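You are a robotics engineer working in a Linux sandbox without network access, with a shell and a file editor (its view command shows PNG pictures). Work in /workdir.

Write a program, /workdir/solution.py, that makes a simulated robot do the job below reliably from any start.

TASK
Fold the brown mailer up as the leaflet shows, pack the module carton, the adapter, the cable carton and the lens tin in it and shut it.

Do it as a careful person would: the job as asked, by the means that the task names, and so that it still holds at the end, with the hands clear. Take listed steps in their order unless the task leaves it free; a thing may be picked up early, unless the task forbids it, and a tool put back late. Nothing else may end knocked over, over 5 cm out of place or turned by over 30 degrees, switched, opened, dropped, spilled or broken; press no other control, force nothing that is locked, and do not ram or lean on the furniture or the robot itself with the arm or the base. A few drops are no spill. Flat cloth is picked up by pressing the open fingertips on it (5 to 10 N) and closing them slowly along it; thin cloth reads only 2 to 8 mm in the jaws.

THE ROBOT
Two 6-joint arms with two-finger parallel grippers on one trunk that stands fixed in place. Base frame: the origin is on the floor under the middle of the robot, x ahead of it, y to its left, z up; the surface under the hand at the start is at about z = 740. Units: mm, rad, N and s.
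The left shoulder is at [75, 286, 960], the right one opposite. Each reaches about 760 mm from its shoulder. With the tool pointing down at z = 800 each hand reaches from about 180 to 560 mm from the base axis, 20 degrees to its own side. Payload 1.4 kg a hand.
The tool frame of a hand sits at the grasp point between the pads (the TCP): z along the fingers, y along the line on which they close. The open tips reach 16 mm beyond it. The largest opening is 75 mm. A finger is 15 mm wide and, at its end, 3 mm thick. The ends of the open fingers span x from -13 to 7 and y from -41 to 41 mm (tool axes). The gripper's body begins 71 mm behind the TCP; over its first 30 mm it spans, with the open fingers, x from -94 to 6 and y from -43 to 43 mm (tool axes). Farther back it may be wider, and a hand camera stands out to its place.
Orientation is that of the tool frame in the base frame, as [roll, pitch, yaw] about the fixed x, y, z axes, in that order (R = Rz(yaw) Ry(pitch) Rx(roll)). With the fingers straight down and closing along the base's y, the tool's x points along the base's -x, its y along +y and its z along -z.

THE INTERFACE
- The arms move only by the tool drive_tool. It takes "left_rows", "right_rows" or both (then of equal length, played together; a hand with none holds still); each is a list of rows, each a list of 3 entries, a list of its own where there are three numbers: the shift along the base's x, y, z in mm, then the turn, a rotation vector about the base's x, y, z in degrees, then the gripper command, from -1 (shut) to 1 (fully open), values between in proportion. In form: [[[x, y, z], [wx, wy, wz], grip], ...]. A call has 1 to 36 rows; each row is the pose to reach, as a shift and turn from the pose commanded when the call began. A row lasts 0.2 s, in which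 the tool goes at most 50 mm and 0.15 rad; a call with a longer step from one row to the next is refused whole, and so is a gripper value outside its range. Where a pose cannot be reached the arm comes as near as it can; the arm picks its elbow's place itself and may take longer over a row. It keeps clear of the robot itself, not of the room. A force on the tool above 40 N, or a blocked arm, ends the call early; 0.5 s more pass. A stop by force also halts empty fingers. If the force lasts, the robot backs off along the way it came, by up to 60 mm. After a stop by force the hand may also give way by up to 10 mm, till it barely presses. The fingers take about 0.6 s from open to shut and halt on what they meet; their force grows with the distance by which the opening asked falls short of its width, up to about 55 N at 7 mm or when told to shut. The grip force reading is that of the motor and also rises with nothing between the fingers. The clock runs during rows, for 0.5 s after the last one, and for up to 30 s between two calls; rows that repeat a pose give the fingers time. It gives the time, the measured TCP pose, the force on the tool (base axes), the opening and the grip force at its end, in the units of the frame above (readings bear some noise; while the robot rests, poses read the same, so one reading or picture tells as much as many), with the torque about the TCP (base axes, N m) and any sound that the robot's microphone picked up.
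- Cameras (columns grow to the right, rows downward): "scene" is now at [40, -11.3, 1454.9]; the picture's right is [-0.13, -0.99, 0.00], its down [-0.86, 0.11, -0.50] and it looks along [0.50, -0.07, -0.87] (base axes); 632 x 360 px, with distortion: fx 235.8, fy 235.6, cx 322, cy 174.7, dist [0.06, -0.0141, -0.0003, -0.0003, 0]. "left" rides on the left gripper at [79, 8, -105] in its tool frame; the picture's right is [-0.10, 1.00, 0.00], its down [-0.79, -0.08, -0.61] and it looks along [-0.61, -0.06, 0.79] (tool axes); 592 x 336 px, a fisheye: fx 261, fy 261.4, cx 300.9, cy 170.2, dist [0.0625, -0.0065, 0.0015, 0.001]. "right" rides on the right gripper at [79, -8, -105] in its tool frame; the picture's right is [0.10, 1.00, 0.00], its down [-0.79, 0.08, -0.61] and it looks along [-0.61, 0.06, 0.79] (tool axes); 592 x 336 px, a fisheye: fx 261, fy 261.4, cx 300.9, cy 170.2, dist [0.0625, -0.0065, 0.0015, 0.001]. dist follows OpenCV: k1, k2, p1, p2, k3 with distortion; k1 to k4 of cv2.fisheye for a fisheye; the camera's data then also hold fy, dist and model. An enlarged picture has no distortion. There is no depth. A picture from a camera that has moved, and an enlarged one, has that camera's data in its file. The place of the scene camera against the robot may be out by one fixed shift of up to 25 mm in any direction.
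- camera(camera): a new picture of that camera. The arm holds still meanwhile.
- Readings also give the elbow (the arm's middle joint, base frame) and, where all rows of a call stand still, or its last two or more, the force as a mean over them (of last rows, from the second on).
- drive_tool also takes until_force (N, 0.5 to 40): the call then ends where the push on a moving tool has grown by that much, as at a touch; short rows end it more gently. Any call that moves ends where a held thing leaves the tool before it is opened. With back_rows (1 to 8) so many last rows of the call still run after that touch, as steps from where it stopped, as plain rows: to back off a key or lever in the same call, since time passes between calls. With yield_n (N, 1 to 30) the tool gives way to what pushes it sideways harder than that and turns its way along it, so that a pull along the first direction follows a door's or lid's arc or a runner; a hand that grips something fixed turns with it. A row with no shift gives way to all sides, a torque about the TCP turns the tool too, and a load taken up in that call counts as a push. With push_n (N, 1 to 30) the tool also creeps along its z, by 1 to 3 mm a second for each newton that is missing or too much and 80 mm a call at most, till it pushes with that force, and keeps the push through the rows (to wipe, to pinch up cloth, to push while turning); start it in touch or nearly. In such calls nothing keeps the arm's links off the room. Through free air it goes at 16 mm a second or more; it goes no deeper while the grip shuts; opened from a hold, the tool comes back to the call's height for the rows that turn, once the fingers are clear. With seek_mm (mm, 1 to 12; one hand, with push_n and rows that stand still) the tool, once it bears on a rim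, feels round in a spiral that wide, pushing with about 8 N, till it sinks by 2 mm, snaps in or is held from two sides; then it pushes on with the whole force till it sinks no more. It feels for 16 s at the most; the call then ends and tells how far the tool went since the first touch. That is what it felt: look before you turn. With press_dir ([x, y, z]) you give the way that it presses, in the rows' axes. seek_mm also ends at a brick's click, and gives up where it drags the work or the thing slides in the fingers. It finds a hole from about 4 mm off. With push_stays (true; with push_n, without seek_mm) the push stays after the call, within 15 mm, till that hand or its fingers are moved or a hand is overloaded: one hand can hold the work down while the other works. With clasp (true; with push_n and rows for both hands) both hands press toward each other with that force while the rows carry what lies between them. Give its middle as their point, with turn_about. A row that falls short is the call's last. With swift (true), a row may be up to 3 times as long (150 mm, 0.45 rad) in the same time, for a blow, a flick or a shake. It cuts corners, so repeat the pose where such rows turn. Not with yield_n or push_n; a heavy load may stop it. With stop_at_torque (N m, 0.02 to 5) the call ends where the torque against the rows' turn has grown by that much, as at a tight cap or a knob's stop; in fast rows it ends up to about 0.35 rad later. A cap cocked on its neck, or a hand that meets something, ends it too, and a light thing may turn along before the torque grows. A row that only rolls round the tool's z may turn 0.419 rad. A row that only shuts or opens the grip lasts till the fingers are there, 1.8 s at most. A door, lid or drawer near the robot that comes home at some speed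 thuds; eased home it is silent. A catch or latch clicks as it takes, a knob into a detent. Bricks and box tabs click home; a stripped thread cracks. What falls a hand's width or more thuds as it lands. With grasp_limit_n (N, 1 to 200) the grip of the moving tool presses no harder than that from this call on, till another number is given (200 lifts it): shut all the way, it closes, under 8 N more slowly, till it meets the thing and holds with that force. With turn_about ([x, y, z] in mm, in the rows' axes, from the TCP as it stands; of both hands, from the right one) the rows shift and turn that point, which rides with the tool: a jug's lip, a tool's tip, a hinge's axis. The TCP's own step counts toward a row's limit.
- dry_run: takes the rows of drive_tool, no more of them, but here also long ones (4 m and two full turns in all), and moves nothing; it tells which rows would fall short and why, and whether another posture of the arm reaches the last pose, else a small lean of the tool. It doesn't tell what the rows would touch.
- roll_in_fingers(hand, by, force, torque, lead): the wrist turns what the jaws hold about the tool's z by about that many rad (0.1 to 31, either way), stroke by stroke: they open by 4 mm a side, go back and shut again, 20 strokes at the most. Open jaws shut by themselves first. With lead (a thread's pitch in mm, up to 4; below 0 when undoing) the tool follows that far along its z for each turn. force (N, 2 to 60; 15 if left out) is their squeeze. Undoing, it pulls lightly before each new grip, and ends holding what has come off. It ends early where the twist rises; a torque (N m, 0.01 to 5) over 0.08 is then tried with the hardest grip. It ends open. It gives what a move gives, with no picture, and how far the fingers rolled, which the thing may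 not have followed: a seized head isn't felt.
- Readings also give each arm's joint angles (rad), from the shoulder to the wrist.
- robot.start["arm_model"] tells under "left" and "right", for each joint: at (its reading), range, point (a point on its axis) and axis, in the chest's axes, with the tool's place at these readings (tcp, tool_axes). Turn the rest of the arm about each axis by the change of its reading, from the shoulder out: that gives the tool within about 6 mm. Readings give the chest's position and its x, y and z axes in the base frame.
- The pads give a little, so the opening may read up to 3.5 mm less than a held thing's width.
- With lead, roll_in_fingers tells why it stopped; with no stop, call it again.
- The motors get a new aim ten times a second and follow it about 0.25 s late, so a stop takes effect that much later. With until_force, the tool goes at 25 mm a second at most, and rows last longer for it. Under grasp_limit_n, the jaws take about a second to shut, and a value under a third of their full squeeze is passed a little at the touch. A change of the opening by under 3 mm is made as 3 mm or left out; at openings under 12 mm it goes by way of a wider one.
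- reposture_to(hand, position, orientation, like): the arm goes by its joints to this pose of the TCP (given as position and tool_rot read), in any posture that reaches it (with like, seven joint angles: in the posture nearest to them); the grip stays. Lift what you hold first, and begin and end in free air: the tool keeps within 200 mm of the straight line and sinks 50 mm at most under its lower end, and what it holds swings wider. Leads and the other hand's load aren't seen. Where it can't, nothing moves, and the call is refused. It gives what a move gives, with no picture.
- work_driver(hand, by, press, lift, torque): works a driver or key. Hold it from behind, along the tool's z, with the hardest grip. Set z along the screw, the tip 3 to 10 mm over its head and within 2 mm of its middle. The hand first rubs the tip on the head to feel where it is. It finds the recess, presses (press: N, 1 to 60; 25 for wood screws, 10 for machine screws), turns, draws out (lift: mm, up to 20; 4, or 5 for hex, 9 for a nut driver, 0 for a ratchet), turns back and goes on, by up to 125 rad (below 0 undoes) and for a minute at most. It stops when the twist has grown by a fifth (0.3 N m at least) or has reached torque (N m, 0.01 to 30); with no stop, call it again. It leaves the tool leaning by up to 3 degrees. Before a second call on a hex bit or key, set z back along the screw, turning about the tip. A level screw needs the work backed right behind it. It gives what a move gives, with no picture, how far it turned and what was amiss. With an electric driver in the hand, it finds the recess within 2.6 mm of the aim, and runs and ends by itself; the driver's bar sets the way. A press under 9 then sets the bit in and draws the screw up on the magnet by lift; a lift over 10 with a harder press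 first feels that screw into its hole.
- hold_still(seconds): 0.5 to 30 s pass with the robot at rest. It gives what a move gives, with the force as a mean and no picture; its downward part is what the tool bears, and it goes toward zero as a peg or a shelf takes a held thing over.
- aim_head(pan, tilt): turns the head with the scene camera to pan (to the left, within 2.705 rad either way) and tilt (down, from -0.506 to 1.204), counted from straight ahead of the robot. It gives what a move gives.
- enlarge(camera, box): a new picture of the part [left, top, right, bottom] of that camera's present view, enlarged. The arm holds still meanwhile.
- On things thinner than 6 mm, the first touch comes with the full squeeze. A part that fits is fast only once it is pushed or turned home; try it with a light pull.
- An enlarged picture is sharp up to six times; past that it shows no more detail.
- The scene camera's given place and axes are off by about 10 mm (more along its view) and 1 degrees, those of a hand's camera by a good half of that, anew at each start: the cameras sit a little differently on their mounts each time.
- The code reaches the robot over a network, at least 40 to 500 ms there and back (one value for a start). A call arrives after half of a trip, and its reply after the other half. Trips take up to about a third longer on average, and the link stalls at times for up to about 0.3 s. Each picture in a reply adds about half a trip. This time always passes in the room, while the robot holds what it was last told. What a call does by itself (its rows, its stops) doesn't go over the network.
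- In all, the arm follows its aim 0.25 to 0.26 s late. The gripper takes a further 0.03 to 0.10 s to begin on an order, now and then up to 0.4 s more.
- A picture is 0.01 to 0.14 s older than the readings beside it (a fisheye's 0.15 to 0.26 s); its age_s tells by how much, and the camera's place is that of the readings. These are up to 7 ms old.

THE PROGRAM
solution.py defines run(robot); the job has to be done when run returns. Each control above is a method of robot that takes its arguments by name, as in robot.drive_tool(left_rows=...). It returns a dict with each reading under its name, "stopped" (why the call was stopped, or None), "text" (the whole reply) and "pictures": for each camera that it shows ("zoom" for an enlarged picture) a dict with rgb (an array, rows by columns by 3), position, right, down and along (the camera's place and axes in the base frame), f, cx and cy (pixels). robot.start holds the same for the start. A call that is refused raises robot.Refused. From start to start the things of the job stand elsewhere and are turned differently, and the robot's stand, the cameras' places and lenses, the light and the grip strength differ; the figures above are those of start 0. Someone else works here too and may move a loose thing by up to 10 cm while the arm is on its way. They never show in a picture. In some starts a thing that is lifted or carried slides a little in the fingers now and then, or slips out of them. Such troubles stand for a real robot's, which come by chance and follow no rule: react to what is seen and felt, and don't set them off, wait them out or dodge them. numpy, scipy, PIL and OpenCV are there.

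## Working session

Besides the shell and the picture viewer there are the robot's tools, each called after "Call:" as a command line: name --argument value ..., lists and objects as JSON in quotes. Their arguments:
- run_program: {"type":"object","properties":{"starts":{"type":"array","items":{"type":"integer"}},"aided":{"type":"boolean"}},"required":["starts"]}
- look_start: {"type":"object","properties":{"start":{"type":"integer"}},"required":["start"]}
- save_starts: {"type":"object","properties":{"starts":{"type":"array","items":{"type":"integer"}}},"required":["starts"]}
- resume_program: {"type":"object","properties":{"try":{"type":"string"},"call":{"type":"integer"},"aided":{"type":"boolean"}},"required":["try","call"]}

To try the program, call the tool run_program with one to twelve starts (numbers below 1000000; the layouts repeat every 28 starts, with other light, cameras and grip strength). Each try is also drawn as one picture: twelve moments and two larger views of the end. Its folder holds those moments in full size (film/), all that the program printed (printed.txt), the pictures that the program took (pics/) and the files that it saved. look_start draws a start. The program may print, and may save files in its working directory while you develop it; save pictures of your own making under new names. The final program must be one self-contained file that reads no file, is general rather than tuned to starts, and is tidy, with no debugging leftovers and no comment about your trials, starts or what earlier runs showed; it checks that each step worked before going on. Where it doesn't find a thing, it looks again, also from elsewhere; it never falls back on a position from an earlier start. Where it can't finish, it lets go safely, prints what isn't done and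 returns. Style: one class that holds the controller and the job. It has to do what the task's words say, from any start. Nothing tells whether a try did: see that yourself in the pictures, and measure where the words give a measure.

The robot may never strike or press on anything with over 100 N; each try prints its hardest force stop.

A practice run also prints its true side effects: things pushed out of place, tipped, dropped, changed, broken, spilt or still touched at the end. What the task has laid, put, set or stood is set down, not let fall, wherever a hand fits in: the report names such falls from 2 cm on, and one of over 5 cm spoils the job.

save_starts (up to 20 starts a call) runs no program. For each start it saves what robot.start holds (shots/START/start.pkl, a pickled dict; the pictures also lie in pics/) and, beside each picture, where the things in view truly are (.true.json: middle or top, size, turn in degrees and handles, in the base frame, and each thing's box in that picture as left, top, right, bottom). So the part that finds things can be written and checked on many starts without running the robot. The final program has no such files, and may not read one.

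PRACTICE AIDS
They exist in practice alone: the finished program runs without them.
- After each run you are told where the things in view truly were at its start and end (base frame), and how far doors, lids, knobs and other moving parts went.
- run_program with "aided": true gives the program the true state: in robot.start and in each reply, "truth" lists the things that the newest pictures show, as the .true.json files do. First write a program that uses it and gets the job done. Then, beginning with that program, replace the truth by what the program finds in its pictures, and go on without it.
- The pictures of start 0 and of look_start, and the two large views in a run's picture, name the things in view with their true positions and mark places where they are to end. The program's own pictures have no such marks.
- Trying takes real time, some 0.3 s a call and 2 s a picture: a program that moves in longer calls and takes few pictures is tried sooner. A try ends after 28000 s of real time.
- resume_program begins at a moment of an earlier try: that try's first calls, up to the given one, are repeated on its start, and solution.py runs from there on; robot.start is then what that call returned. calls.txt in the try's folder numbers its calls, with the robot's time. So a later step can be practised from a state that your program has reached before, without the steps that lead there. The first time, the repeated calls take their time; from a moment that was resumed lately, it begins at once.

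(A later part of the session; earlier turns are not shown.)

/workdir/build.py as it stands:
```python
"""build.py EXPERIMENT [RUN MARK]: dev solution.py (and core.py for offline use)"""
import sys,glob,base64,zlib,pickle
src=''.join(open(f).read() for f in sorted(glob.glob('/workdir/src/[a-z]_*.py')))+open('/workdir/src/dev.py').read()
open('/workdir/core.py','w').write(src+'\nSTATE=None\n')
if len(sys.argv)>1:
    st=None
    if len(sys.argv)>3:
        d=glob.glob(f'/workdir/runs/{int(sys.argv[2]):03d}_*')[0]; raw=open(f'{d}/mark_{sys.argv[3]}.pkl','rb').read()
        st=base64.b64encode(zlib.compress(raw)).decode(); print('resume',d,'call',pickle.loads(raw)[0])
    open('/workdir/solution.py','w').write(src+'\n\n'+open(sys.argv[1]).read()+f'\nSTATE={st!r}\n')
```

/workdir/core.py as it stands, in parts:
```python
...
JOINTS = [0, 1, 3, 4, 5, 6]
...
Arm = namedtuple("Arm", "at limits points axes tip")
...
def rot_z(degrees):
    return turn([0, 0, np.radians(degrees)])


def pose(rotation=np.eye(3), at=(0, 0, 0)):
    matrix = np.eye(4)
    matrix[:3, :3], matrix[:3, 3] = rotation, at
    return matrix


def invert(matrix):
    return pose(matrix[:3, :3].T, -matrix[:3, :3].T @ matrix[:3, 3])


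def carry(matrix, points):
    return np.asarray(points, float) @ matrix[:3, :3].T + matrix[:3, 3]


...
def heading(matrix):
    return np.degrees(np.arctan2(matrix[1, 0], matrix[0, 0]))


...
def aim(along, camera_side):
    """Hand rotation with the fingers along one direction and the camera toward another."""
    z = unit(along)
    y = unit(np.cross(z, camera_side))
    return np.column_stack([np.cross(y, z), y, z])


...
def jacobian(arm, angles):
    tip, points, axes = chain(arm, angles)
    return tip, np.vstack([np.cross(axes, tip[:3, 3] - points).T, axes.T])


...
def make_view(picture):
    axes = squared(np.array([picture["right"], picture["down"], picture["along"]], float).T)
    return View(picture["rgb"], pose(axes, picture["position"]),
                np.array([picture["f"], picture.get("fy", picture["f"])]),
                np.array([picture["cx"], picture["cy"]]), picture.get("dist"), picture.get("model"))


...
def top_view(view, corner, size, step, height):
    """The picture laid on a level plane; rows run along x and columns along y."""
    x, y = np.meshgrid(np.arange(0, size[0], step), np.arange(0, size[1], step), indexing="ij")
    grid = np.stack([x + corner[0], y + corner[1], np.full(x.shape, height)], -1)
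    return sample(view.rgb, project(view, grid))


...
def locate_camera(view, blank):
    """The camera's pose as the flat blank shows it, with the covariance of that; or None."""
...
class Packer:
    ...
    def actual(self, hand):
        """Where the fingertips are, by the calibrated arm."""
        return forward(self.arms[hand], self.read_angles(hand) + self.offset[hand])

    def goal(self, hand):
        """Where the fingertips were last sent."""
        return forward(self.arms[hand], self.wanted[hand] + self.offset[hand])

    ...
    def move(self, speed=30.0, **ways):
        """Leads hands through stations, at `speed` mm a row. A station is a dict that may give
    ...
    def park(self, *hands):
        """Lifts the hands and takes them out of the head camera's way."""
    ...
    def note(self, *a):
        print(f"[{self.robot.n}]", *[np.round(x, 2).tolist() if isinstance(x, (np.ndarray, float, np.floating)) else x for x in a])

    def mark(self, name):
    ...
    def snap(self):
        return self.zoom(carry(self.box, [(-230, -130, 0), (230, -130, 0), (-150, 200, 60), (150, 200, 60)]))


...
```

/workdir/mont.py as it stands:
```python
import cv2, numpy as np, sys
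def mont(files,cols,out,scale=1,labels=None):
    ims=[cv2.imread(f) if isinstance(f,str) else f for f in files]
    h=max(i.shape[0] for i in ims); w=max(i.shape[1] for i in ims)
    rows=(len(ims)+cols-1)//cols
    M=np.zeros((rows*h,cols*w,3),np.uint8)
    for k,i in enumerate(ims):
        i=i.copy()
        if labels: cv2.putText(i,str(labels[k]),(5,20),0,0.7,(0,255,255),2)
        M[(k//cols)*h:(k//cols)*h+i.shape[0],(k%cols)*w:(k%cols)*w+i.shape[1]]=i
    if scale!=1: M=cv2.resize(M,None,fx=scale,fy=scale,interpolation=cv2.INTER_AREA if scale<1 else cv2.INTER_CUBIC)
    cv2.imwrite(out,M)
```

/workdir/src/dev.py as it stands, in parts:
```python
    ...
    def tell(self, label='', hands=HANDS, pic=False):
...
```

Call:
resume_program --try "runs/006_start4" --call 30 --aided true

```text
start 4: the program ran to its end; ended at 68 s after 15 calls; force stops 0; side effects: sample box is still touched; picture: runs/007_start4/film.png
truly, at the start (base frame, mm): brown mailer middle [469.0, -13.0, 741.0], turned -95.0 degrees; module carton middle [560.0, 412.0, 752.0], turned -91.0 degrees; brown mailer inside top [473.0, -14.0, 743.0], turned -95.0 degrees; adapter middle [460.0, 298.0, 749.0], turned -128.0 degrees; cable carton middle [516.0, -383.0, 748.0], turned 75.0 degrees; lens tin middle [606.0, -279.0, 750.0], turned -121.0 degrees; brown mailer left front ear middle [395.0, 113.0, 741.0], turned to -0.0 degrees (shut 90.0, open 0.0); brown mailer left inner wall middle [486.0, 177.0, 741.0], turned to 0.0 degrees (shut 90.0, open 0.0); brown mailer left wall top middle [483.0, 146.0, 741.0], turned to 0.0 degrees (shut 90.0, open 0.0); brown mailer left outer wall middle [480.0, 114.0, 741.0], turned to -0.0 degrees (shut 90.0, open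 0.0); brown mailer front wall middle [384.0, -6.0, 741.0], turned to 0.0 degrees (shut 90.0, open 0.0); brown mailer left back ear middle [563.0, 98.0, 741.0], turned to 0.0 degrees (shut 90.0, open 0.0); brown mailer back wall middle [554.0, -21.0, 741.0], turned to -0.0 degrees (shut 90.0, open 0.0); brown mailer right front ear middle [374.0, -125.0, 741.0], turned to -0.0 degrees (shut 90.0, open 0.0); brown mailer left lid wing middle [648.0, 79.0, 741.0], turned to 0.0 degrees (shut 90.0, open 0.0); brown mailer right inner wall middle [451.0, -204.0, 741.0], turned to 0.0 degrees (shut 90.0, open 0.0)
truly, at the end (base frame, mm): brown mailer middle [469.0, -13.0, 741.0], turned -95.0 degrees; module carton middle [560.0, 412.0, 752.0], turned -91.0 degrees; brown mailer inside top [473.0, -13.0, 743.0], turned -95.0 degrees; adapter middle [460.0, 298.0, 749.0], turned -128.0 degrees; cable carton middle [516.0, -383.0, 748.0], turned 75.0 degrees; lens tin middle [606.0, -279.0, 750.0], turned -121.0 degrees; brown mailer left outer wall middle [480.0, 114.0, 742.0], turned to 0.0 degrees (shut 90.0, open 0.0); brown mailer front wall middle [384.0, -6.0, 742.0], turned to 1.3 degrees (shut 90.0, open 0.0); brown mailer left wall top middle [482.0, 146.0, 742.0], turned to -0.0 degrees (shut 90.0, open 0.0); brown mailer left back ear middle [563.0, 99.0, 742.0], turned to 0.0 degrees (shut 90.0, open 0.0); brown mailer right front ear middle [376.0, -126.0, 742.0], turned to 0.0 degrees (shut 90.0, open 0.0); brown mailer left front ear middle [395.0, 113.0, 742.0], turned to 0.0 degrees (shut 90.0, open 0.0); brown mailer back wall middle [555.0, -20.0, 742.0], turned to 0.0 degrees (shut 90.0, open 0.0); brown mailer left inner wall middle [485.0, 178.0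, 742.0], turned to -0.0 degrees (shut 90.0, open 0.0); brown mailer right outer wall middle [459.0, -140.0, 742.0], turned to 0.0 degrees (shut 90.0, open 0.0); brown mailer left lid wing middle [648.0, 81.0, 742.0], turned to 0.0 degrees (shut 90.0, open 0.0)
truly, parts that move: brown mailer left front ear turns from 90 (shut) to 0 (open) degrees: -0 at the start, -0 to -0 on the way, 0 at the end; brown mailer left inner wall turns from 90 (shut) to 0 (open) degrees: 0 at the start, 0 to 0 on the way, -0 at the end; brown mailer left wall top turns from 90 (shut) to 0 (open) degrees: 0 at the start, 0 to 0 on the way, -0 at the end; brown mailer left outer wall turns from 90 (shut) to 0 (open) degrees: -0 at the start, -0 to -0 on the way, 0 at the end; brown mailer front wall turns from 90 (shut) to 0 (open) degrees: 0 at the start, 0 to 1.4 on the way, 1.3 at the end; brown mailer left back ear turns from 90 (shut) to 0 (open) degrees: 0 at the start, 0 to 0 on the way, 0 at the end; brown mailer back wall turns from 90 (shut) to 0 (open) degrees: -0 at the start, -0 to -0 on the way, 0 at the end; brown mailer right front ear turns from 90 (shut) to 0 (open) degrees: -0 at the start, -0 to -0 on the way, 0 at the end
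[33] down: bw=-0 fw=0 lbe=0 lfe=0 lI=-0 lW=0 lO=0 lT=-0 rfe=-0 rO=-0 box[469.0,-13.0,741.0] -95 t0 | l at[-68.7,7.7,7.4] err[1.3,-2.3,3.4] F[-1.6,-5.0,13.4] | r at[52.3,-127.0,0.5] err[2.2,-2.0,1.5] F[1.5,-0.1,5.4]
MARK down call 33 clock 50.6
[35] edge: bw=0 fw=0 lbe=0 lfe=0 lI=-0 lO=0 lT=-0 rfe=0 rO=0 rT=0 box[469.0,-13.0,741.0] -95 t0 | r at[51.5,-112.6,0.4] err[1.5,3.4,1.4] F[3.1,-4.3,2.7]
[36] a5: bw=0 fw=1 lbe=0 lfe=0 lI=-0 lO=0 lT=-0 rfe=0 rO=0 rT=0 box[469.0,-13.0,741.0] -95 t0 | r at[44.9,-102.8,9.9] err[-5.1,13.3,5.9] F[-1.0,-0.8,1.0]
[38] a10: bw=0 fw=1 lbe=0 lfe=0 lI=-0 lO=0 lT=-0 rfe=0 rO=0 rT=0 box[469.0,-13.0,741.0] -95 t0 | r at[43.7,-99.1,17.5] err[-6.3,16.3,8.5] F[5.7,-3.1,0.3]
[39] a15: bw=0 fw=1 lbe=0 lfe=0 lI=-0 lO=0 lT=-0 rfe=0 rO=0 rT=0 box[469.0,-13.0,741.0] -95 t0 | r at[44.3,-97.8,20.2] err[-5.7,16.5,6.4] F[-5.3,1.7,-2.7]
[40] a20: bw=0 fw=1 lbe=0 lfe=0 lI=-0 lO=0 lT=-0 rfe=0 rO=0 rT=0 box[469.0,-13.0,741.0] -95 t0 | r at[44.3,-97.2,25.7] err[-5.7,15.6,7.1] F[-0.1,-0.5,-1.0]
[42] a30: bw=0 fw=1 lbe=0 lfe=0 lI=-0 lO=0 lT=-0 rfe=0 rO=0 rT=0 box[469.0,-13.0,741.0] -95 t0 | r at[43.8,-90.9,34.6] err[-6.2,17.7,6.9] F[-0.1,-0.0,-1.2]
[44] off: bw=0 fw=1 lbe=0 lfe=0 lI=-0 lW=0 lO=0 lT=-0 rfe=0 rO=0 box[469.0,-13.0,741.0] -95 t0 | r at[50.6,-128.4,20.3] err[0.6,1.6,0.3] F[-1.1,1.9,-0.5]
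[45] wait: bw=0 fw=1 lbe=0 lfe=0 lI=-0 lW=0 lO=0 lT=-0 rfe=0 rO=0 box[469.0,-13.0,741.0] -95 t0
MARK off call 45 clock 68.1
real time 24 cpu 1
```

```bash
cd /workdir; cat > v.py <<'E'
"""v.py RUN [cols] [scale] [first:last or list]: montage of a run's own pictures"""
import sys,glob,os
from mont import *
d=glob.glob(f'/workdir/runs/{int(sys.argv[1]):03d}_*')[0]
f=[x for x in sorted(glob.glob(d+'/pics/*.png')) if not os.path.basename(x).startswith('000')]
cols=int(sys.argv[2]) if len(sys.argv)>2 else 3; sc=float(sys.argv[3]) if len(sys.argv)>3 else 0.8
if len(sys.argv)>4:
    a=sys.argv[4]
    f=eval(f'f[{a}]') if ':' in a else [f[int(i)] for i in a.split(',')]
print(len(f)); mont(f,cols,'/workdir/tmp/a.png',sc,[os.path.basename(x)[:3] for x in f])
E
python3 v.py 7 3 0.8 0:3
```

```text
3
```

View /workdir/tmp/a.png

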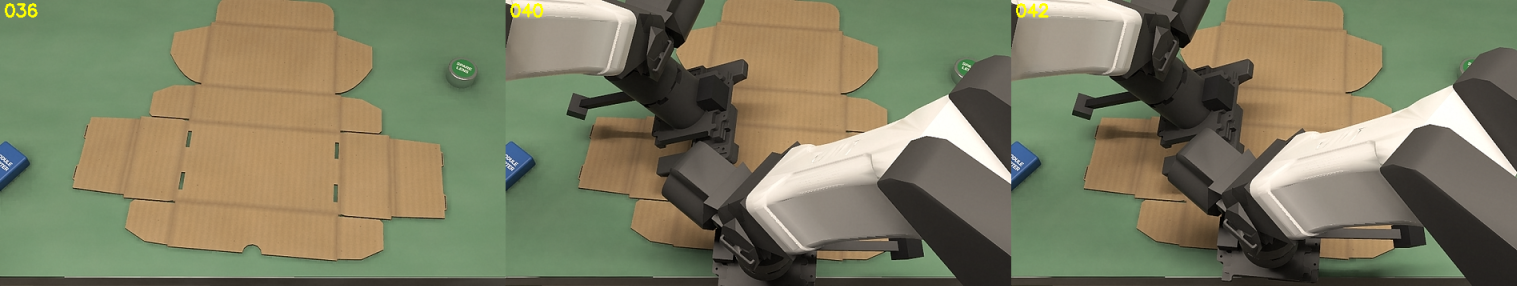

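```bash
cd /workdir; cat >> src/dev.py <<'E'


def mkst(p):
    def st(R, at, push=None, off=(0, 0, 0), **k):
        B = p.box
        if push is not None: k['push'] = B[:3, :3] @ np.array(push, float)
        return dict(pose=B @ pose(R, np.array(at, float) - R @ np.array(off, float)), **k)
    return st

def ang(p, name):
    return next((x['now'] for x in p.robot.truth if x['name'] == 'brown mailer ' + name), None)
E
cat > x.py <<'E'
def experiment(p):
    st=mkst(p)
    def trial(name,R,grip,off,u,lift=True):
        try:
            p.move(right=[dict(pose=pose(at=(0,0,25))@p.goal('right'),push=(0,0,0)),st(R,(u,-126,25),off=off,grip=grip)])
            p.move(speed=4,right=[st(R,(u,-126,8),off=off),st(R,(u,-126,-2),push=(0,0,-1),off=off)])
            out=[]
            def rec():
                a=carry(invert(p.box)@p.actual('right'),off); out.append(f"({a[1]:.1f},{a[2]:.1f}):{ang(p,'front wall'):.1f}")
            rec()
            p.move(speed=2,right=[st(R,(u,-114,-2),off=off),st(R,(u,-114,-2),push=(0,2,-1),off=off)]); rec()
            if lift:
                for w in (0,2,4,6,9,12,16,22):
                    p.move(speed=1,right=[st(R,(u,-114,w),off=off)]); rec()
            else:
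                for f in (3,4,6):
                    p.move(speed=1,right=[st(R,(u,-114,-2),push=(0,f,-2),off=off)]); rec()
            print(name,' '.join(out))
            p.move(speed=8,right=[st(R,(u,-130,25),off=off,push=(0,0,0))]); p.tell(name,[])
            if ang(p,'front wall')>3:
                p.move(speed=8,right=[st(R,(u,-130,45),off=off),st(R,(u,-95,45),off=off),st(R,(u,-100,-3),off=off),st(R,(u,-100,20),off=off)]);p.tell('flattened',[])
        except Trouble as e: print(name,str(e)[:200])
    trial('A',aim((0,0,-1),(1,0,0)),-1,(0,0,0),60)
    trial('B',aim((-0.1,0,-1),(0,1,0)),-1,(0,0,0),70)
    R=aim((0,0.1,-1),(1,0,0)); print(R[:,1])
    trial('Cpad',R,0,(0,19*np.sign(-R[1,1]),0),60)
    R=aim((0,1,-1),(1,0,0))
    trial('Dscoop45',R,0,(0,19*np.sign(-R[1,1]),0),60,False)
    trial('D45',R,0,(0,19*np.sign(-R[1,1]),0),60)
E
python3 build.py x.py 7 down
```

```text
resume /workdir/runs/007_start4 call 33
```

Call:
resume_program --try "runs/007_start4" --call 33 --aided true

```text
start 4: the program ran to its end; ended at 111 s after 34 calls; force stops 1, the hardest at 40 N; side effects: sample box is still touched; picture: runs/008_start4/film.png
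truly, at the start (base frame, mm): brown mailer middle [469.0, -13.0, 741.0], turned -95.0 degrees; module carton middle [560.0, 412.0, 752.0], turned -91.0 degrees; brown mailer inside top [473.0, -14.0, 743.0], turned -95.0 degrees; adapter middle [460.0, 298.0, 749.0], turned -128.0 degrees; cable carton middle [516.0, -383.0, 748.0], turned 75.0 degrees; lens tin middle [606.0, -279.0, 750.0], turned -121.0 degrees; brown mailer left front ear middle [395.0, 113.0, 741.0], turned to -0.0 degrees (shut 90.0, open 0.0); brown mailer left inner wall middle [486.0, 177.0, 741.0], turned to 0.0 degrees (shut 90.0, open 0.0); brown mailer left wall top middle [483.0, 146.0, 741.0], turned to 0.0 degrees (shut 90.0, open 0.0); brown mailer left outer wall middle [480.0, 114.0, 741.0], turned to -0.0 degrees (shut 90.0, open 0.0); brown mailer front wall middle [384.0, -6.0, 741.0], turned to 0.0 degrees (shut 90.0, open 0.0); brown mailer left back ear middle [563.0, 98.0, 741.0], turned to 0.0 degrees (shut 90.0, open 0.0); brown mailer back wall middle [554.0, -21.0, 741.0], turned to -0.0 degrees (shut 90.0, open 0.0); brown mailer right front ear middle [374.0, -125.0, 741.0], turned to -0.0 degrees (shut 90.0, open 0.0); brown mailer left lid wing middle [648.0, 79.0, 741.0], turned to 0.0 degrees (shut 90.0, open 0.0); brown mailer right inner wall middle [451.0, -204.0, 741.0], turned to 0.0 degrees (shut 90.0, open 0.0)
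truly, at the end (base frame, mm): brown mailer middle [474.0, -12.0, 741.0], turned -92.0 degrees; module carton middle [560.0, 412.0, 752.0], turned -91.0 degrees; brown mailer inside top [478.0, -12.0, 743.0], turned -92.0 degrees; adapter middle [460.0, 298.0, 749.0], turned -128.0 degrees; cable carton middle [516.0, -383.0, 748.0], turned 75.0 degrees; lens tin middle [606.0, -279.0, 750.0], turned -121.0 degrees; brown mailer left outer wall middle [478.0, 115.0, 742.0], turned to 0.0 degrees (shut 90.0, open 0.0); brown mailer front wall middle [388.0, -9.0, 742.0], turned to 0.2 degrees (shut 90.0, open 0.0); brown mailer right front ear middle [385.0, -129.0, 742.0], turned to -0.0 degrees (shut 90.0, open 0.0); brown mailer left wall top middle [480.0, 148.0, 742.0], turned to -0.0 degrees (shut 90.0, open 0.0); brown mailer left back ear middle [562.0, 104.0, 742.0], turned to 0.0 degrees (shut 90.0, open 0.0); brown mailer left front ear middle [394.0, 111.0, 742.0], turned to 0.0 degrees (shut 90.0, open 0.0); brown mailer back wall middle [559.0, -15.0, 742.0], turned to -0.0 degrees (shut 90.0, open 0.0); brown mailer left inner wall middle [481.0, 179.0, 742.0], turned to -0.0 degrees (shut 90.0, open 0.0); brown mailer right outer wall middle [469.0, -140.0, 742.0], turned to 0.0 degrees (shut 90.0, open 0.0); brown mailer right wall top middle [468.0, -172.0, 742.0], turned to -0.0 degrees (shut 90.0, open 0.0)
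truly, parts that move: brown mailer left front ear turns from 90 (shut) to 0 (open) degrees: -0 at the start, -0 to -0 on the way, 0 at the end; brown mailer left inner wall turns from 90 (shut) to 0 (open) degrees: 0 at the start, 0 to 0 on the way, -0 at the end; brown mailer left wall top turns from 90 (shut) to 0 (open) degrees: 0 at the start, 0 to 0 on the way, -0 at the end; brown mailer left outer wall turns from 90 (shut) to 0 (open) degrees: -0 at the start, -0 to -0 on the way, 0 at the end; brown mailer front wall turns from 90 (shut) to 0 (open) degrees: 0 at the start, 0 to 2.4 on the way, 0.2 at the end; brown mailer left back ear turns from 90 (shut) to 0 (open) degrees: 0 at the start, 0 to 0 on the way, 0 at the end; brown mailer back wall turns from 90 (shut) to 0 (open) degrees: -0 at the start, -0 to -0 on the way, -0 at the end; brown mailer right front ear turns from 90 (shut) to 0 (open) degrees: -0 at the start, -0 to -0 on the way, -0 at the end
A (-127.4,-1.0):0.0 (-114.5,-0.9):0.0 (-114.2,-0.3):0.0 (-114.3,0.5):0.8 (-114.3,0.5):1.3 (-113.7,2.4):2.4 (-110.0,6.0):1.1 (-103.2,13.8):1.1 (-102.5,16.6):1.1 (-102.3,22.0):1.1
[45] A: bw=-0 fw=1 lbe=0 lfe=0 lI=-0 lW=0 lO=0 lT=-0 rfe=-0 rO=-0 box[469.0,-13.0,741.0] -95 t0
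B the right hand cannot reach [347. -73. 766.]
[ 0.         -0.99503719 -0.09950372]
Cpad (-126.8,-0.6):1.1 (-112.2,-0.0):0.0 (-111.9,0.2):0.0 (-111.8,0.3):0.5 (-111.5,1.8):1.4 (-111.5,4.1):1.2 (-103.6,9.5):1.0 (-103.0,12.7):1.0 (-102.8,16.7):1.0 (-103.3,21.3):1.0
[57] Cpad: bw=-0 fw=1 lbe=0 lfe=0 lI=-0 lO=0 lT=-0 rfe=0 rO=-0 rT=-0 box[469.0,-14.0,741.0] -95 t0
Dscoop45 (-127.4,1.4):1.0 (-111.2,1.7):0.3 (-111.0,1.1):0.3 (-109.4,1.6):0.2 (-106.0,2.3):0.2
[64] Dscoop45: bw=0 fw=0 lbe=0 lfe=0 lI=-0 lW=0 lO=0 lT=-0 rfe=-0 rO=-0 box[474.0,-12.0,741.0] -92 t0
D45 a move was cut short: clock: 110.4
left_position: [485.2, 67.7, 759.1]
left_tool_rot: [3.098, 0.527, 1.473]
left_force: [1.7, 0.4, 0.5]
left_moment: [-0.06, 0.06, -0.05]
left_finger_gap: 75.0
left_gri
real time 54 cpu 1
```

```bash
cd /workdir; python3 -c "
import pickle
L=pickle.load(open('runs/008_start4/log.pkl','rb'))
print(L[-1][3]['text'][330:]); print(L[-1][3]['stopped'])
from core import *
n,d=pickle.load(open('runs/006_start4/mark_cal.pkl','rb'))
import json
j=json.load(open('runs/007_start4/pics/036_zoom.json')); j['rgb']=cv2.imread('runs/007_start4/pics/036_zoom.png')[...,::-1].copy()
v=make_view(j); v=v._replace(pose=v.pose@d['head_fix'])
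t=top_view(v,(300,-100),(80,200),1,740); print(t.mean(1)[15:50:2].round())
"; ls runs/008_start4/film
```

```text
7.8]
right_tool_rot: [-2.372, -0.07, -1.616]
right_force: [-0.5, -0.3, 0.2]
right_moment: [0.05, -0.01, -0.02]
right_finger_gap: 37.9
right_gripper_force: 0.0
right_joint angles: [1.0, 0.675, 0.0, 2.15, -0.087, 2.248, -0.698]
right_elbow: [159.8, -144.0, 1166.0]
right joints allow a turn about the tool's z of: [2.793, -1.396]
chest position: [0.0, 0.0, 960.3]
chest axes: [[1.0, 0.0, 0.0001], [0.0, 1.0, 0.0], [-0.0001, 0.0, 1.0]]
head pan, tilt: [-0.002, 1.0]
stops so far: 1, the hardest at 40 N
stopped in row 9 (right hand): the force on the tool passed its limit at 40 N (the readings are from after the stop); the commanded pose is now the measured one
stopped in row 9 (right hand): the force on the tool passed its limit at 40 N (the readings are from after the stop); the commanded pose is now the measured one
[[  0.   0.   0.]
 [  0.   0.   0.]
 [  0.   0.   0.]
 [  0.   0.   0.]
 [  0.   0.   0.]
 [  0.   0.   0.]
 [  0.   0.   0.]
 [ 38.  35.  30.]
 [ 55.  51.  44.]
 [ 54.  50.  43.]
 [ 57.  52.  45.]
 [ 83.  80.  71.]
 [151. 165. 141.]
 [123. 153. 118.]
 [124. 155. 119.]
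 [124. 155. 119.]
 [124. 155. 119.]
 [124. 155. 119.]]
00_44s.png
01_51s.png
02_57s.png
03_63s.png
04_70s.png
05_75s.png
06_85s.png
07_91s.png
08_98s.png
09_104s.png
10_110s.png
11_111s.png
```

```bash
cd /workdir; python3 -c "
import pickle
from core import *
np.set_printoptions(precision=2,suppress=True,linewidth=200)
L=pickle.load(open('runs/008_start4/log.pkl','rb'))
n,d=pickle.load(open('runs/006_start4/mark_cal.pkl','rb')); arm=Arm(*d['arms']['right'])
for n,name,k,r in L[-5:]:
    q=np.array(r['right_joint angles'])[JOINTS]; Jm=jacobian(arm,q)[1].copy(); Jm[:3]/=1000
    print(n,len(k['right_rows']),np.array(k['right_rows'][-1][0]),np.array(k['right_rows'][-1][1]),r['right_position'],r['right_force'],r['right_moment'],q,np.abs(np.linalg.inv(Jm.T))[:3]@[.6,.6,.6,.1,.1,.1])
print(np.array([x[0] for x in k['right_rows']]))
"; python3 -c "
from mont import *
mont(['runs/008_start4/film/10_110s.png','runs/008_start4/film/11_111s.png'],2,'tmp/a.png',1)"
```

```text
63 5 [5.88 0.7  4.76] [ 0.43 -1.51 -0.55] [366.1, -62.9, 767.6] [-3.5, 0.0, 2.6] [-0.01, 0.12, 0.03] [ 0.99  0.68  2.15 -0.12  2.25 -0.71] [3.77 5.24 2.48]
64 6 [-33.2   -4.31  23.52] [-1.92  2.51  0.84] [341.6, -68.6, 791.6] [0.7, 0.5, -0.4] [0.01, -0.06, -0.02] [ 1.04  0.57  2.19  0.02  2.27 -0.64] [3.72 5.43 2.51]
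65 2 [ 5.13 -0.8  -5.75] [-0.13  0.66  0.36] [344.0, -66.8, 789.3] [-1.8, -1.8, 2.0] [-0.05, 0.05, -0.02] [ 1.04  0.58  2.18  0.01  2.26 -0.66] [3.73 5.41 2.49]
66 8 [ -1.92  -0.25 -29.85] [0.09 0.79 0.13] [344.4, -68.1, 767.5] [-2.8, -1.6, 6.5] [0.02, 0.17, 0.03] [ 1.04  0.66  2.19 -0.07  2.26 -0.66] [3.68 5.28 2.5 ]
67 9 [20.47  4.64  6.25] [ 1.14 -1.8  -0.45] [361.1, -65.1, 767.8] [-0.5, -0.3, 0.2] [0.05, -0.01, -0.02] [ 1.    0.68  2.15 -0.09  2.25 -0.7 ] [3.76 5.27 2.45]
[[ 3.11  2.55  0.96]
 [ 6.    4.39  1.85]
 [ 7.69  4.24  1.82]
 [ 9.38  4.1   1.78]
 [11.08  3.95  1.74]
 [12.77  3.8   1.7 ]
 [14.46  3.66  1.66]
 [17.48  4.17  3.94]
 [20.47  4.64  6.25]]
```

View /workdir/tmp/a.png

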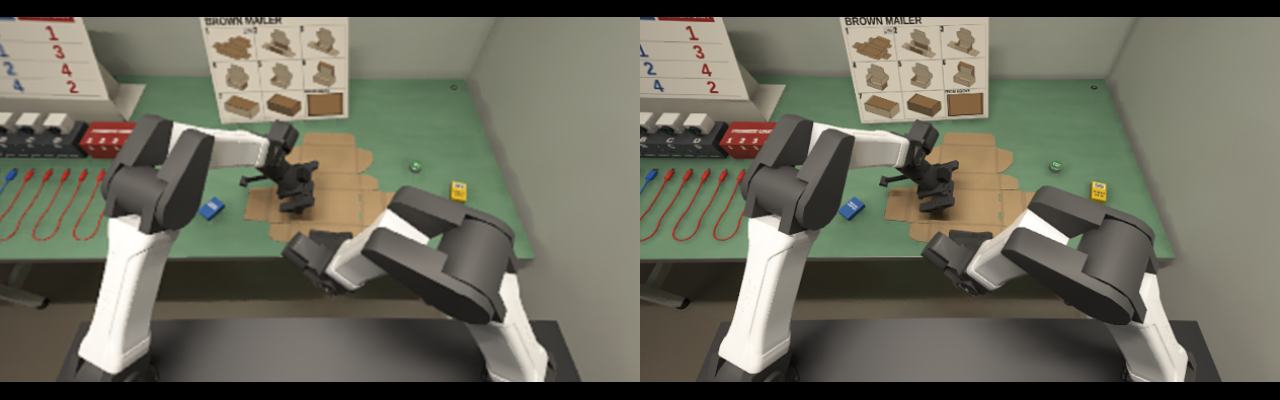

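```bash
cd /workdir; cat > x.py <<'E'
def experiment(p):
    st=mkst(p)
    RL=aim((0.5,0.35,-1),(-1,-1,0)); RR=aim((-0.5,0.35,-1),(1,-1,0))
    p.move(left=[st(RL,(-70,10,50),grip=-1),st(RL,(-70,10,12))],right=[st(RR,(70,10,50),grip=-1),st(RR,(70,10,12))])
    p.move(speed=5,left=[st(RL,(-70,10,2)),st(RL,(-70,10,2),push=(0,0,-3))],right=[st(RR,(70,10,2)),st(RR,(70,10,2),push=(0,0,-3))])
    p.tell('down')
    p.box=pose(rot_z(-90),(410,0,741.5))
    p.move(speed=4,left=[st(RL,(-70,10,2))],right=[st(RR,(70,10,2))]); p.tell('dragged')
    p.move(speed=5,left=[st(RL,(-70,10,2),push=(0,0,0)),st(RL,(-70,10,30))],right=[st(RR,(70,10,2),push=(0,0,0)),st(RR,(70,10,30))])
    p.park(); v=p.snap(); cam=locate_camera(v,p.box)
    p.tell('parked',[])
    if cam:
        p.box=v.pose@invert(cam[0])@p.box; p.note(p.box[:3,3],heading(p.box)); p.box=pose(rot_z(heading(p.box)),(*p.box[:2,3],741.5))
    p.mark('edge')
E
python3 build.py x.py 6 cal
```

```text
resume /workdir/runs/006_start4 call 30
```

Call:
resume_program --try "runs/006_start4" --call 30 --aided true

```text
start 4: the program ran to its end; ended at 61 s after 6 calls; force stops 0; side effects: none; picture: runs/009_start4/film.png
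truly, at the start (base frame, mm): brown mailer middle [469.0, -13.0, 741.0], turned -95.0 degrees; module carton middle [560.0, 412.0, 752.0], turned -91.0 degrees; brown mailer inside top [473.0, -14.0, 743.0], turned -95.0 degrees; adapter middle [460.0, 298.0, 749.0], turned -128.0 degrees; cable carton middle [516.0, -383.0, 748.0], turned 75.0 degrees; lens tin middle [606.0, -279.0, 750.0], turned -121.0 degrees; brown mailer left front ear middle [395.0, 113.0, 741.0], turned to -0.0 degrees (shut 90.0, open 0.0); brown mailer left inner wall middle [486.0, 177.0, 741.0], turned to 0.0 degrees (shut 90.0, open 0.0); brown mailer left wall top middle [483.0, 146.0, 741.0], turned to 0.0 degrees (shut 90.0, open 0.0); brown mailer left outer wall middle [480.0, 114.0, 741.0], turned to -0.0 degrees (shut 90.0, open 0.0); brown mailer front wall middle [384.0, -6.0, 741.0], turned to 0.0 degrees (shut 90.0, open 0.0); brown mailer left back ear middle [563.0, 98.0, 741.0], turned to 0.0 degrees (shut 90.0, open 0.0); brown mailer back wall middle [554.0, -21.0, 741.0], turned to -0.0 degrees (shut 90.0, open 0.0); brown mailer right front ear middle [374.0, -125.0, 741.0], turned to -0.0 degrees (shut 90.0, open 0.0); brown mailer left lid wing middle [648.0, 79.0, 741.0], turned to 0.0 degrees (shut 90.0, open 0.0); brown mailer right inner wall middle [451.0, -204.0, 741.0], turned to 0.0 degrees (shut 90.0, open 0.0)
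truly, at the end (base frame, mm): brown mailer middle [459.0, -10.0, 742.0], turned -95.0 degrees; module carton middle [560.0, 412.0, 752.0], turned -91.0 degrees; brown mailer inside top [463.0, -11.0, 743.0], turned -95.0 degrees; adapter middle [460.0, 298.0, 749.0], turned -128.0 degrees; cable carton middle [516.0, -383.0, 748.0], turned 75.0 degrees; lens tin middle [606.0, -279.0, 750.0], turned -121.0 degrees; power lead middle [455.0, 507.0, 742.0]; brown mailer right inner wall middle [444.0, -201.0, 742.0], turned to -0.0 degrees (shut 90.0, open 0.0); power lead middle [455.0, 602.0, 742.0]; brown mailer right front ear middle [366.0, -123.0, 742.0], turned to 0.0 degrees (shut 90.0, open 0.0); brown mailer right wall top middle [446.0, -170.0, 742.0], turned to -0.0 degrees (shut 90.0, open 0.0); brown mailer left front ear middle [385.0, 116.0, 742.0], turned to 0.0 degrees (shut 90.0, open 0.0); brown mailer left inner wall middle [475.0, 181.0, 742.0], turned to -0.0 degrees (shut 90.0, open 0.0); brown mailer right outer wall middle [449.0, -137.0, 742.0], turned to 0.0 degrees (shut 90.0, open 0.0); power plug middle [569.0, 483.0, 746.0], turned -90.0 degrees; brown mailer left wall top middle [472.0, 149.0, 742.0], turned to -0.0 degrees (shut 90.0, open 0.0)
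truly, parts that move: brown mailer left front ear turns from 90 (shut) to 0 (open) degrees: -0 at the start, -0 to -0 on the way, 0 at the end; brown mailer left inner wall turns from 90 (shut) to 0 (open) degrees: 0 at the start, 0 to 0 on the way, -0 at the end; brown mailer left wall top turns from 90 (shut) to 0 (open) degrees: 0 at the start, 0 to 0 on the way, -0 at the end; brown mailer left outer wall turns from 90 (shut) to 0 (open) degrees: -0 at the start, -0 to -0 on the way, 0 at the end; brown mailer front wall turns from 90 (shut) to 0 (open) degrees: 0 at the start, 0 to 0.1 on the way, 0.1 at the end; brown mailer left back ear turns from 90 (shut) to 0 (open) degrees: 0 at the start, 0 to 0 on the way, 0 at the end; brown mailer back wall turns from 90 (shut) to 0 (open) degrees: -0 at the start, -0 to -0 on the way, 0 at the end; brown mailer right front ear turns from 90 (shut) to 0 (open) degrees: -0 at the start, -0 to -0 on the way, 0 at the end
[32] down: bw=0 lbe=0 lfe=0 lO=0 lT=-0 rbe=0 rfe=0 rI=-0 rO=0 rT=-0 box[469.0,-13.0,741.0] -95 t0 | l at[-70.3,9.0,4.9] err[-0.3,-0.9,2.9] F[-1.8,-6.6,8.3] | r at[70.9,7.5,4.6] err[0.9,-2.5,2.6] F[2.1,-0.1,8.5]
[33] dragged: fw=0 lfe=0 lI=-0 lO=0 lT=-0 rbe=0 rfe=0 rI=-0 rO=0 rT=-0 box[460.0,-10.0,741.0] -95 t0 | l at[-68.9,21.3,5.1] err[1.1,11.3,3.1] F[1.6,6.0,-0.3] | r at[72.1,22.0,4.7] err[2.1,12.0,2.7] F[1.2,1.9,1.8]
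[36] parked: lfe=0 lI=-0 lT=-0 rfe=0 rI=-0 rO=0 rT=-0 box[459.0,-10.0,742.0] -95 t0
[36] [469.61, -12.29, 741.3] -94.99
MARK edge call 36 clock 60.3
real time 14 cpu 1
```

```bash
cd /workdir; cat > x.py <<'E'
def experiment(p):
    st=mkst(p)
    def cen(): return np.array(next(x['centre'] for x in p.robot.truth if x['name']=='brown mailer'))
    def trial(name,R,grip,F,d,w=2,sp=4):
        try:
            at=np.array([60,-20,w])
            p.move(right=[dict(pose=pose(at=(0,0,25))@p.goal('right'),push=(0,0,0)),st(R,at+(0,0,25),grip=grip)])
            p.move(speed=5,right=[st(R,at),st(R,at,push=(0,0,-F))]); c=cen(); a=p.actual('right')[:3,3]; f=p.reading['right_force']
            p.move(speed=sp,right=[st(R,at+(d,0,0),push=(0.6*F*np.sign(d),0,-F))])
            print(name,'box',cen()-c,'hand',np.round(p.actual('right')[:3,3]-a),f,p.reading['right_force'])
            p.move(speed=10,right=[dict(push=(0,0,0))])
        except Trouble as e: print(name,str(e)[:100],str(e)[-200:])
    V=aim((0,0,-1),(1,-1,0))
    trial('open vertical',V,1,3,30)
    trial('closed vertical',V,-1,3,-30)
    trial('open vertical 8',V,1,8,30)
    trial('open lean away from cam',aim((0.3,-0.3,-1),(1,-1,0)),1,3,-30,4)
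    trial('open lean to cam',aim((-0.3,0.3,-1),(1,-1,0)),1,3,30,4)
    trial('closed lean to cam',aim((-0.3,0.3,-1),(1,-1,0)),-1,3,-30,4)
    trial('closed lean side',aim((0.3,0.3,-1),(1,-1,0)),-1,3,30,3)
E
python3 build.py x.py 9 edge
```

```text
resume /workdir/runs/009_start4 call 36
```

Call:
resume_program --try "runs/009_start4" --call 36 --aided true

```text
start 4: the program ran to its end; ended at 108 s after 24 calls; force stops 0; side effects: none; picture: runs/010_start4/film.png
truly, at the start (base frame, mm): brown mailer middle [469.0, -13.0, 741.0], turned -95.0 degrees; module carton middle [560.0, 412.0, 752.0], turned -91.0 degrees; brown mailer inside top [473.0, -14.0, 743.0], turned -95.0 degrees; adapter middle [460.0, 298.0, 749.0], turned -128.0 degrees; cable carton middle [516.0, -383.0, 748.0], turned 75.0 degrees; lens tin middle [606.0, -279.0, 750.0], turned -121.0 degrees; brown mailer left front ear middle [395.0, 113.0, 741.0], turned to -0.0 degrees (shut 90.0, open 0.0); brown mailer left inner wall middle [486.0, 177.0, 741.0], turned to 0.0 degrees (shut 90.0, open 0.0); brown mailer left wall top middle [483.0, 146.0, 741.0], turned to 0.0 degrees (shut 90.0, open 0.0); brown mailer left outer wall middle [480.0, 114.0, 741.0], turned to -0.0 degrees (shut 90.0, open 0.0); brown mailer front wall middle [384.0, -6.0, 741.0], turned to 0.0 degrees (shut 90.0, open 0.0); brown mailer left back ear middle [563.0, 98.0, 741.0], turned to 0.0 degrees (shut 90.0, open 0.0); brown mailer back wall middle [554.0, -21.0, 741.0], turned to -0.0 degrees (shut 90.0, open 0.0); brown mailer right front ear middle [374.0, -125.0, 741.0], turned to -0.0 degrees (shut 90.0, open 0.0); brown mailer left lid wing middle [648.0, 79.0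, 741.0], turned to 0.0 degrees (shut 90.0, open 0.0); brown mailer right inner wall middle [451.0, -204.0, 741.0], turned to 0.0 degrees (shut 90.0, open 0.0)
truly, at the end (base frame, mm): brown mailer middle [459.0, -16.0, 742.0], turned -94.0 degrees; module carton middle [560.0, 412.0, 752.0], turned -91.0 degrees; brown mailer inside top [463.0, -16.0, 743.0], turned -94.0 degrees; adapter middle [460.0, 298.0, 749.0], turned -128.0 degrees; cable carton middle [516.0, -383.0, 748.0], turned 75.0 degrees; lens tin middle [606.0, -279.0, 750.0], turned -121.0 degrees; brown mailer right outer wall middle [450.0, -143.0, 742.0], turned to 0.1 degrees (shut 90.0, open 0.0); brown mailer right front ear middle [366.0, -129.0, 742.0], turned to 0.0 degrees (shut 90.0, open 0.0); brown mailer right wall top middle [447.0, -175.0, 742.0], turned to 0.1 degrees (shut 90.0, open 0.0); brown mailer front wall middle [374.0, -10.0, 742.0], turned to 0.1 degrees (shut 90.0, open 0.0); brown mailer right inner wall middle [445.0, -207.0, 742.0], turned to 0.0 degrees (shut 90.0, open 0.0); brown mailer right back ear middle [534.0, -141.0, 742.0], turned to 0.0 degrees (shut 90.0, open 0.0); brown mailer back wall middle [544.0, -22.0, 741.0], turned to -0.0 degrees (shut 90.0, open 0.0); brown mailer right lid wing middle [621.0, -136.0, 742.0], turned to 0.0 degrees (shut 90.0, open 0.0); brown mailer left front ear middle [383.0, 110.0, 742.0], turned to 0.0 degrees (shut 90.0, open 0.0); brown mailer left outer wall middle [468.0, 111.0, 742.0], turned to -0.0 degrees (shut 90.0, open 0.0)
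truly, parts that move: brown mailer left front ear turns from 90 (shut) to 0 (open) degrees: -0 at the start, -0 to -0 on the way, 0 at the end; brown mailer left inner wall turns from 90 (shut) to 0 (open) degrees: 0 at the start, 0 to 0 on the way, -0 at the end; brown mailer left wall top turns from 90 (shut) to 0 (open) degrees: 0 at the start, 0 to 0 on the way, -0 at the end; brown mailer left outer wall turns from 90 (shut) to 0 (open) degrees: -0 at the start, -0 to 0.1 on the way, -0 at the end; brown mailer front wall turns from 90 (shut) to 0 (open) degrees: 0 at the start, 0 to 0.1 on the way, 0.1 at the end; brown mailer left back ear turns from 90 (shut) to 0 (open) degrees: 0 at the start, 0 to 0.1 on the way, 0.1 at the end; brown mailer back wall turns from 90 (shut) to 0 (open) degrees: -0 at the start, -0 to -0 on the way, -0 at the end; brown mailer right front ear turns from 90 (shut) to 0 (open) degrees: -0 at the start, -0 to -0 on the way, 0 at the end
open vertical box [ 0. -3.  0.] hand [  2. -27.   1.] [4.8, 3.7, 5.1] [8.3, 6.2, -0.2]
closed vertical box [0. 3. 0.] hand [ 2. 24.  1.] [2.7, 1.2, 4.4] [-8.2, -7.7, 4.0]
open vertical 8 box [ 0. -1.  0.] hand [  2. -24.   1.] [-7.2, -4.5, 9.5] [-0.5, 3.9, 5.6]
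open lean away from cam the right hand cannot reach [444. -70. 770.] the right hand cannot reach [444. -70. 770.]
open lean to cam box [ 0. -3.  1.] hand [  3. -29.   1.] [-4.0, -3.9, 5.1] [3.0, 3.9, -0.5]
closed lean to cam box [0. 1. 0.] hand [-1. 23.  0.] [1.6, 0.4, 6.4] [-3.2, -4.5, 4.9]
closed lean side box [ 0. -3.  0.] hand [ -0. -27.  -0.] [-1.0, -2.7, 4.1] [-4.5, -2.1, 3.7]
real time 32 cpu 1
```

```bash
cd /workdir; cat >> src/dev.py <<'E'

def refit(p):
    p.park(); v = p.snap(); cam = locate_camera(v, p.box)
    if cam:
        b = v.pose @ invert(cam[0]) @ p.box; p.box = pose(rot_z(heading(b)), (*b[:2, 3], p.table + 1.5))
    p.note('box', cam is not None, p.box[:3, 3], heading(p.box))
E
cat > x.py <<'E'
def experiment(p):
    st=mkst(p)
    RL=aim((0.0,0.15,-1),(-1,-0.3,0)); RR=aim((-0.0,0.15,-1),(1,-0.3,0))
    p.move(left=[st(RL,(-185,66,50),grip=-1),st(RL,(-185,66,12))],right=[st(RR,(185,66,50),grip=-1),st(RR,(185,66,12))])
    p.move(speed=5,left=[st(RL,(-185,66,-2))],right=[st(RR,(185,66,-2))]); p.tell('down')
    p.box=pose(rot_z(-90),(375,-12,741.5))
    p.move(speed=5,left=[st(RL,(-185,55,-2))],right=[st(RR,(185,55,-2))]); p.tell('dragged')
    p.move(speed=8,left=[st(RL,(-185,62,30))],right=[st(RR,(185,62,30))])
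    refit(p); p.mark('edge')
    RL=aim((0.5,0.2,-1),(-1,-0.5,0)); RR=aim((-0.5,0.7,-0.55),(0,0,1))
    p.move(left=[st(RL,(-70,25,50),grip=-1),st(RL,(-70,25,12))],right=[st(RR,(80,-150,50),grip=-1),st(RR,(80,-150,-15))])
    p.move(speed=5,left=[st(RL,(-70,25,4)),st(RL,(-70,25,4),push=(0,0,-4))],right=[st(RR,(60,-100,-15))]); p.tell('under'); p.mark('under')
    def arc(a,r=45,off=3): a=np.radians(a); return (60,-56.5-r*np.cos(a)-off*np.sin(a),r*np.sin(a)-off*np.cos(a))
    a0=-15
    for a in (15,30,45,60,75,90,105,120,135):
        p.move(speed=5,right=[st(RR,arc(x)) for x in np.arange(a0,a+1,7.5)]); p.tell(f'to {a}',['right'])
        a0=a-45
        p.move(speed=8,right=[st(RR,arc(x)) for x in np.arange(a,a0-1,-15)]); print('    released',ang(p,'front wall'))
    p.reading=p.robot.hold_still(seconds=10); print('    waited',ang(p,'front wall'))
    p.reading=p.robot.hold_still(seconds=30); print('    waited',ang(p,'front wall'))
    p.mark('front')
E
python3 build.py x.py 9 edge
```

```text
resume /workdir/runs/009_start4 call 36
```

Call:
resume_program --try "runs/009_start4" --call 36 --aided true

```text
start 4: the program ran to its end; ended at 77 s after 6 calls; force stops 0; side effects: none; picture: runs/011_start4/film.png
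truly, at the start (base frame, mm): brown mailer middle [469.0, -13.0, 741.0], turned -95.0 degrees; module carton middle [560.0, 412.0, 752.0], turned -91.0 degrees; brown mailer inside top [473.0, -14.0, 743.0], turned -95.0 degrees; adapter middle [460.0, 298.0, 749.0], turned -128.0 degrees; cable carton middle [516.0, -383.0, 748.0], turned 75.0 degrees; lens tin middle [606.0, -279.0, 750.0], turned -121.0 degrees; brown mailer left front ear middle [395.0, 113.0, 741.0], turned to -0.0 degrees (shut 90.0, open 0.0); brown mailer left inner wall middle [486.0, 177.0, 741.0], turned to 0.0 degrees (shut 90.0, open 0.0); brown mailer left wall top middle [483.0, 146.0, 741.0], turned to 0.0 degrees (shut 90.0, open 0.0); brown mailer left outer wall middle [480.0, 114.0, 741.0], turned to -0.0 degrees (shut 90.0, open 0.0); brown mailer front wall middle [384.0, -6.0, 741.0], turned to 0.0 degrees (shut 90.0, open 0.0); brown mailer left back ear middle [563.0, 98.0, 741.0], turned to 0.0 degrees (shut 90.0, open 0.0); brown mailer back wall middle [554.0, -21.0, 741.0], turned to -0.0 degrees (shut 90.0, open 0.0); brown mailer right front ear middle [374.0, -125.0, 741.0], turned to -0.0 degrees (shut 90.0, open 0.0); brown mailer left lid wing middle [648.0, 79.0, 741.0], turned to 0.0 degrees (shut 90.0, open 0.0); brown mailer right inner wall middle [451.0, -204.0, 741.0], turned to 0.0 degrees (shut 90.0, open 0.0)
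truly, at the end (base frame, mm): brown mailer middle [368.0, -11.0, 742.0], turned -90.0 degrees; module carton middle [560.0, 412.0, 752.0], turned -91.0 degrees; brown mailer inside top [372.0, -11.0, 743.0], turned -90.0 degrees; adapter middle [460.0, 298.0, 749.0], turned -128.0 degrees; cable carton middle [516.0, -383.0, 748.0], turned 75.0 degrees; lens tin middle [606.0, -279.0, 750.0], turned -121.0 degrees; brown mailer right inner wall middle [368.0, -202.0, 742.0], turned to 0.0 degrees (shut 90.0, open 0.0); power lead middle [455.0, 507.0, 742.0]; brown mailer left inner wall middle [368.0, 181.0, 742.0], turned to 0.0 degrees (shut 90.0, open 0.0); brown mailer right wall top middle [368.0, -171.0, 742.0], turned to -0.0 degrees (shut 90.0, open 0.0); brown mailer right front ear middle [284.0, -131.0, 742.0], turned to 0.0 degrees (shut 90.0, open 0.0); brown mailer left wall top middle [368.0, 149.0, 742.0], turned to -0.0 degrees (shut 90.0, open 0.0); brown mailer right outer wall middle [368.0, -138.0, 742.0], turned to 0.0 degrees (shut 90.0, open 0.0); brown mailer left front ear middle [284.0, 109.0, 742.0], turned to 0.0 degrees (shut 90.0, open 0.0); power lead middle [455.0, 602.0, 742.0]; brown mailer left outer wall middle [368.0, 117.0, 742.0], turned to 0.0 degrees (shut 90.0, open 0.0)
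truly, parts that move: brown mailer left front ear turns from 90 (shut) to 0 (open) degrees: -0 at the start, -0 to -0 on the way, 0 at the end; brown mailer left inner wall turns from 90 (shut) to 0 (open) degrees: 0 at the start, 0 to 0.1 on the way, 0 at the end; brown mailer left wall top turns from 90 (shut) to 0 (open) degrees: 0 at the start, 0 to 0 on the way, -0 at the end; brown mailer left outer wall turns from 90 (shut) to 0 (open) degrees: -0 at the start, -0 to -0 on the way, 0 at the end; brown mailer front wall turns from 90 (shut) to 0 (open) degrees: 0 at the start, 0 to 0 on the way, 0 at the end; brown mailer left back ear turns from 90 (shut) to 0 (open) degrees: 0 at the start, 0 to 0 on the way, 0 at the end; brown mailer back wall turns from 90 (shut) to 0 (open) degrees: -0 at the start, -0 to -0 on the way, -0 at the end; brown mailer right front ear turns from 90 (shut) to 0 (open) degrees: -0 at the start, -0 to -0 on the way, 0 at the end
[38] down: lbe=0 lI=-0 lW=0 lO=0 lT=-0 rbe=0 rI=-0 rW=0 rO=0 rT=-0 box[459.0,-10.0,742.0] -95 t0 | l at[-184.8,65.7,-0.9] err[0.2,-0.3,1.1] F[-1.6,-5.5,3.4] | r at[186.0,66.3,-0.8] err[1.0,0.3,1.2] F[2.7,-4.7,3.3]
[39] dragged: lbe=0 lI=0 lW=0 lO=-0 lT=-0 rbe=0 rI=0 rW=0 rO=0 rT=-0 box[370.0,-11.0,742.0] -90 t0 | l at[-183.6,62.2,0.2] err[1.4,7.2,2.2] F[1.6,3.3,-0.9] | r at[185.5,59.2,0.1] err[0.5,4.2,2.1] F[-0.5,2.0,-0.6]
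[42] box True [379.32, -11.92, 741.5] -90.39
MARK edge call 42 clock 76.8
Traceback (most recent call last):
  File "solution.py", line 580, in run
    experiment(p)
    ~~~~~~~~~~^^^
  File "solution.py", line 614, in experiment
    p.move(left=[st(RL,(-70,25,50),grip=-1),st(RL,(-70,25,12))],right=[st(RR,(80,-150,50),grip=-1),st(RR,(80,-150,-15))])
    ~~~~~~^^^^^^^^^^^^^^^^^^^^^^^^^^^^^^^^^^^^^^^^^^^^^^^^^^^^^^^^^^^^^^^^^^^^^^^^^^^^^^^^^^^^^^^^^^^^^^^^^^^^^^^^^^^^^^^
  File "solution.py", line 365, in move
    rows = self.plan(ways, speed)
  File "solution.py", line 346, in plan
    raise Trouble(f"the {hand} hand cannot reach {np.round(end[:3, 3])}")
<run_path>.Trouble: the right hand cannot reach [229. -91. 791.]

real time 15 cpu 1
```

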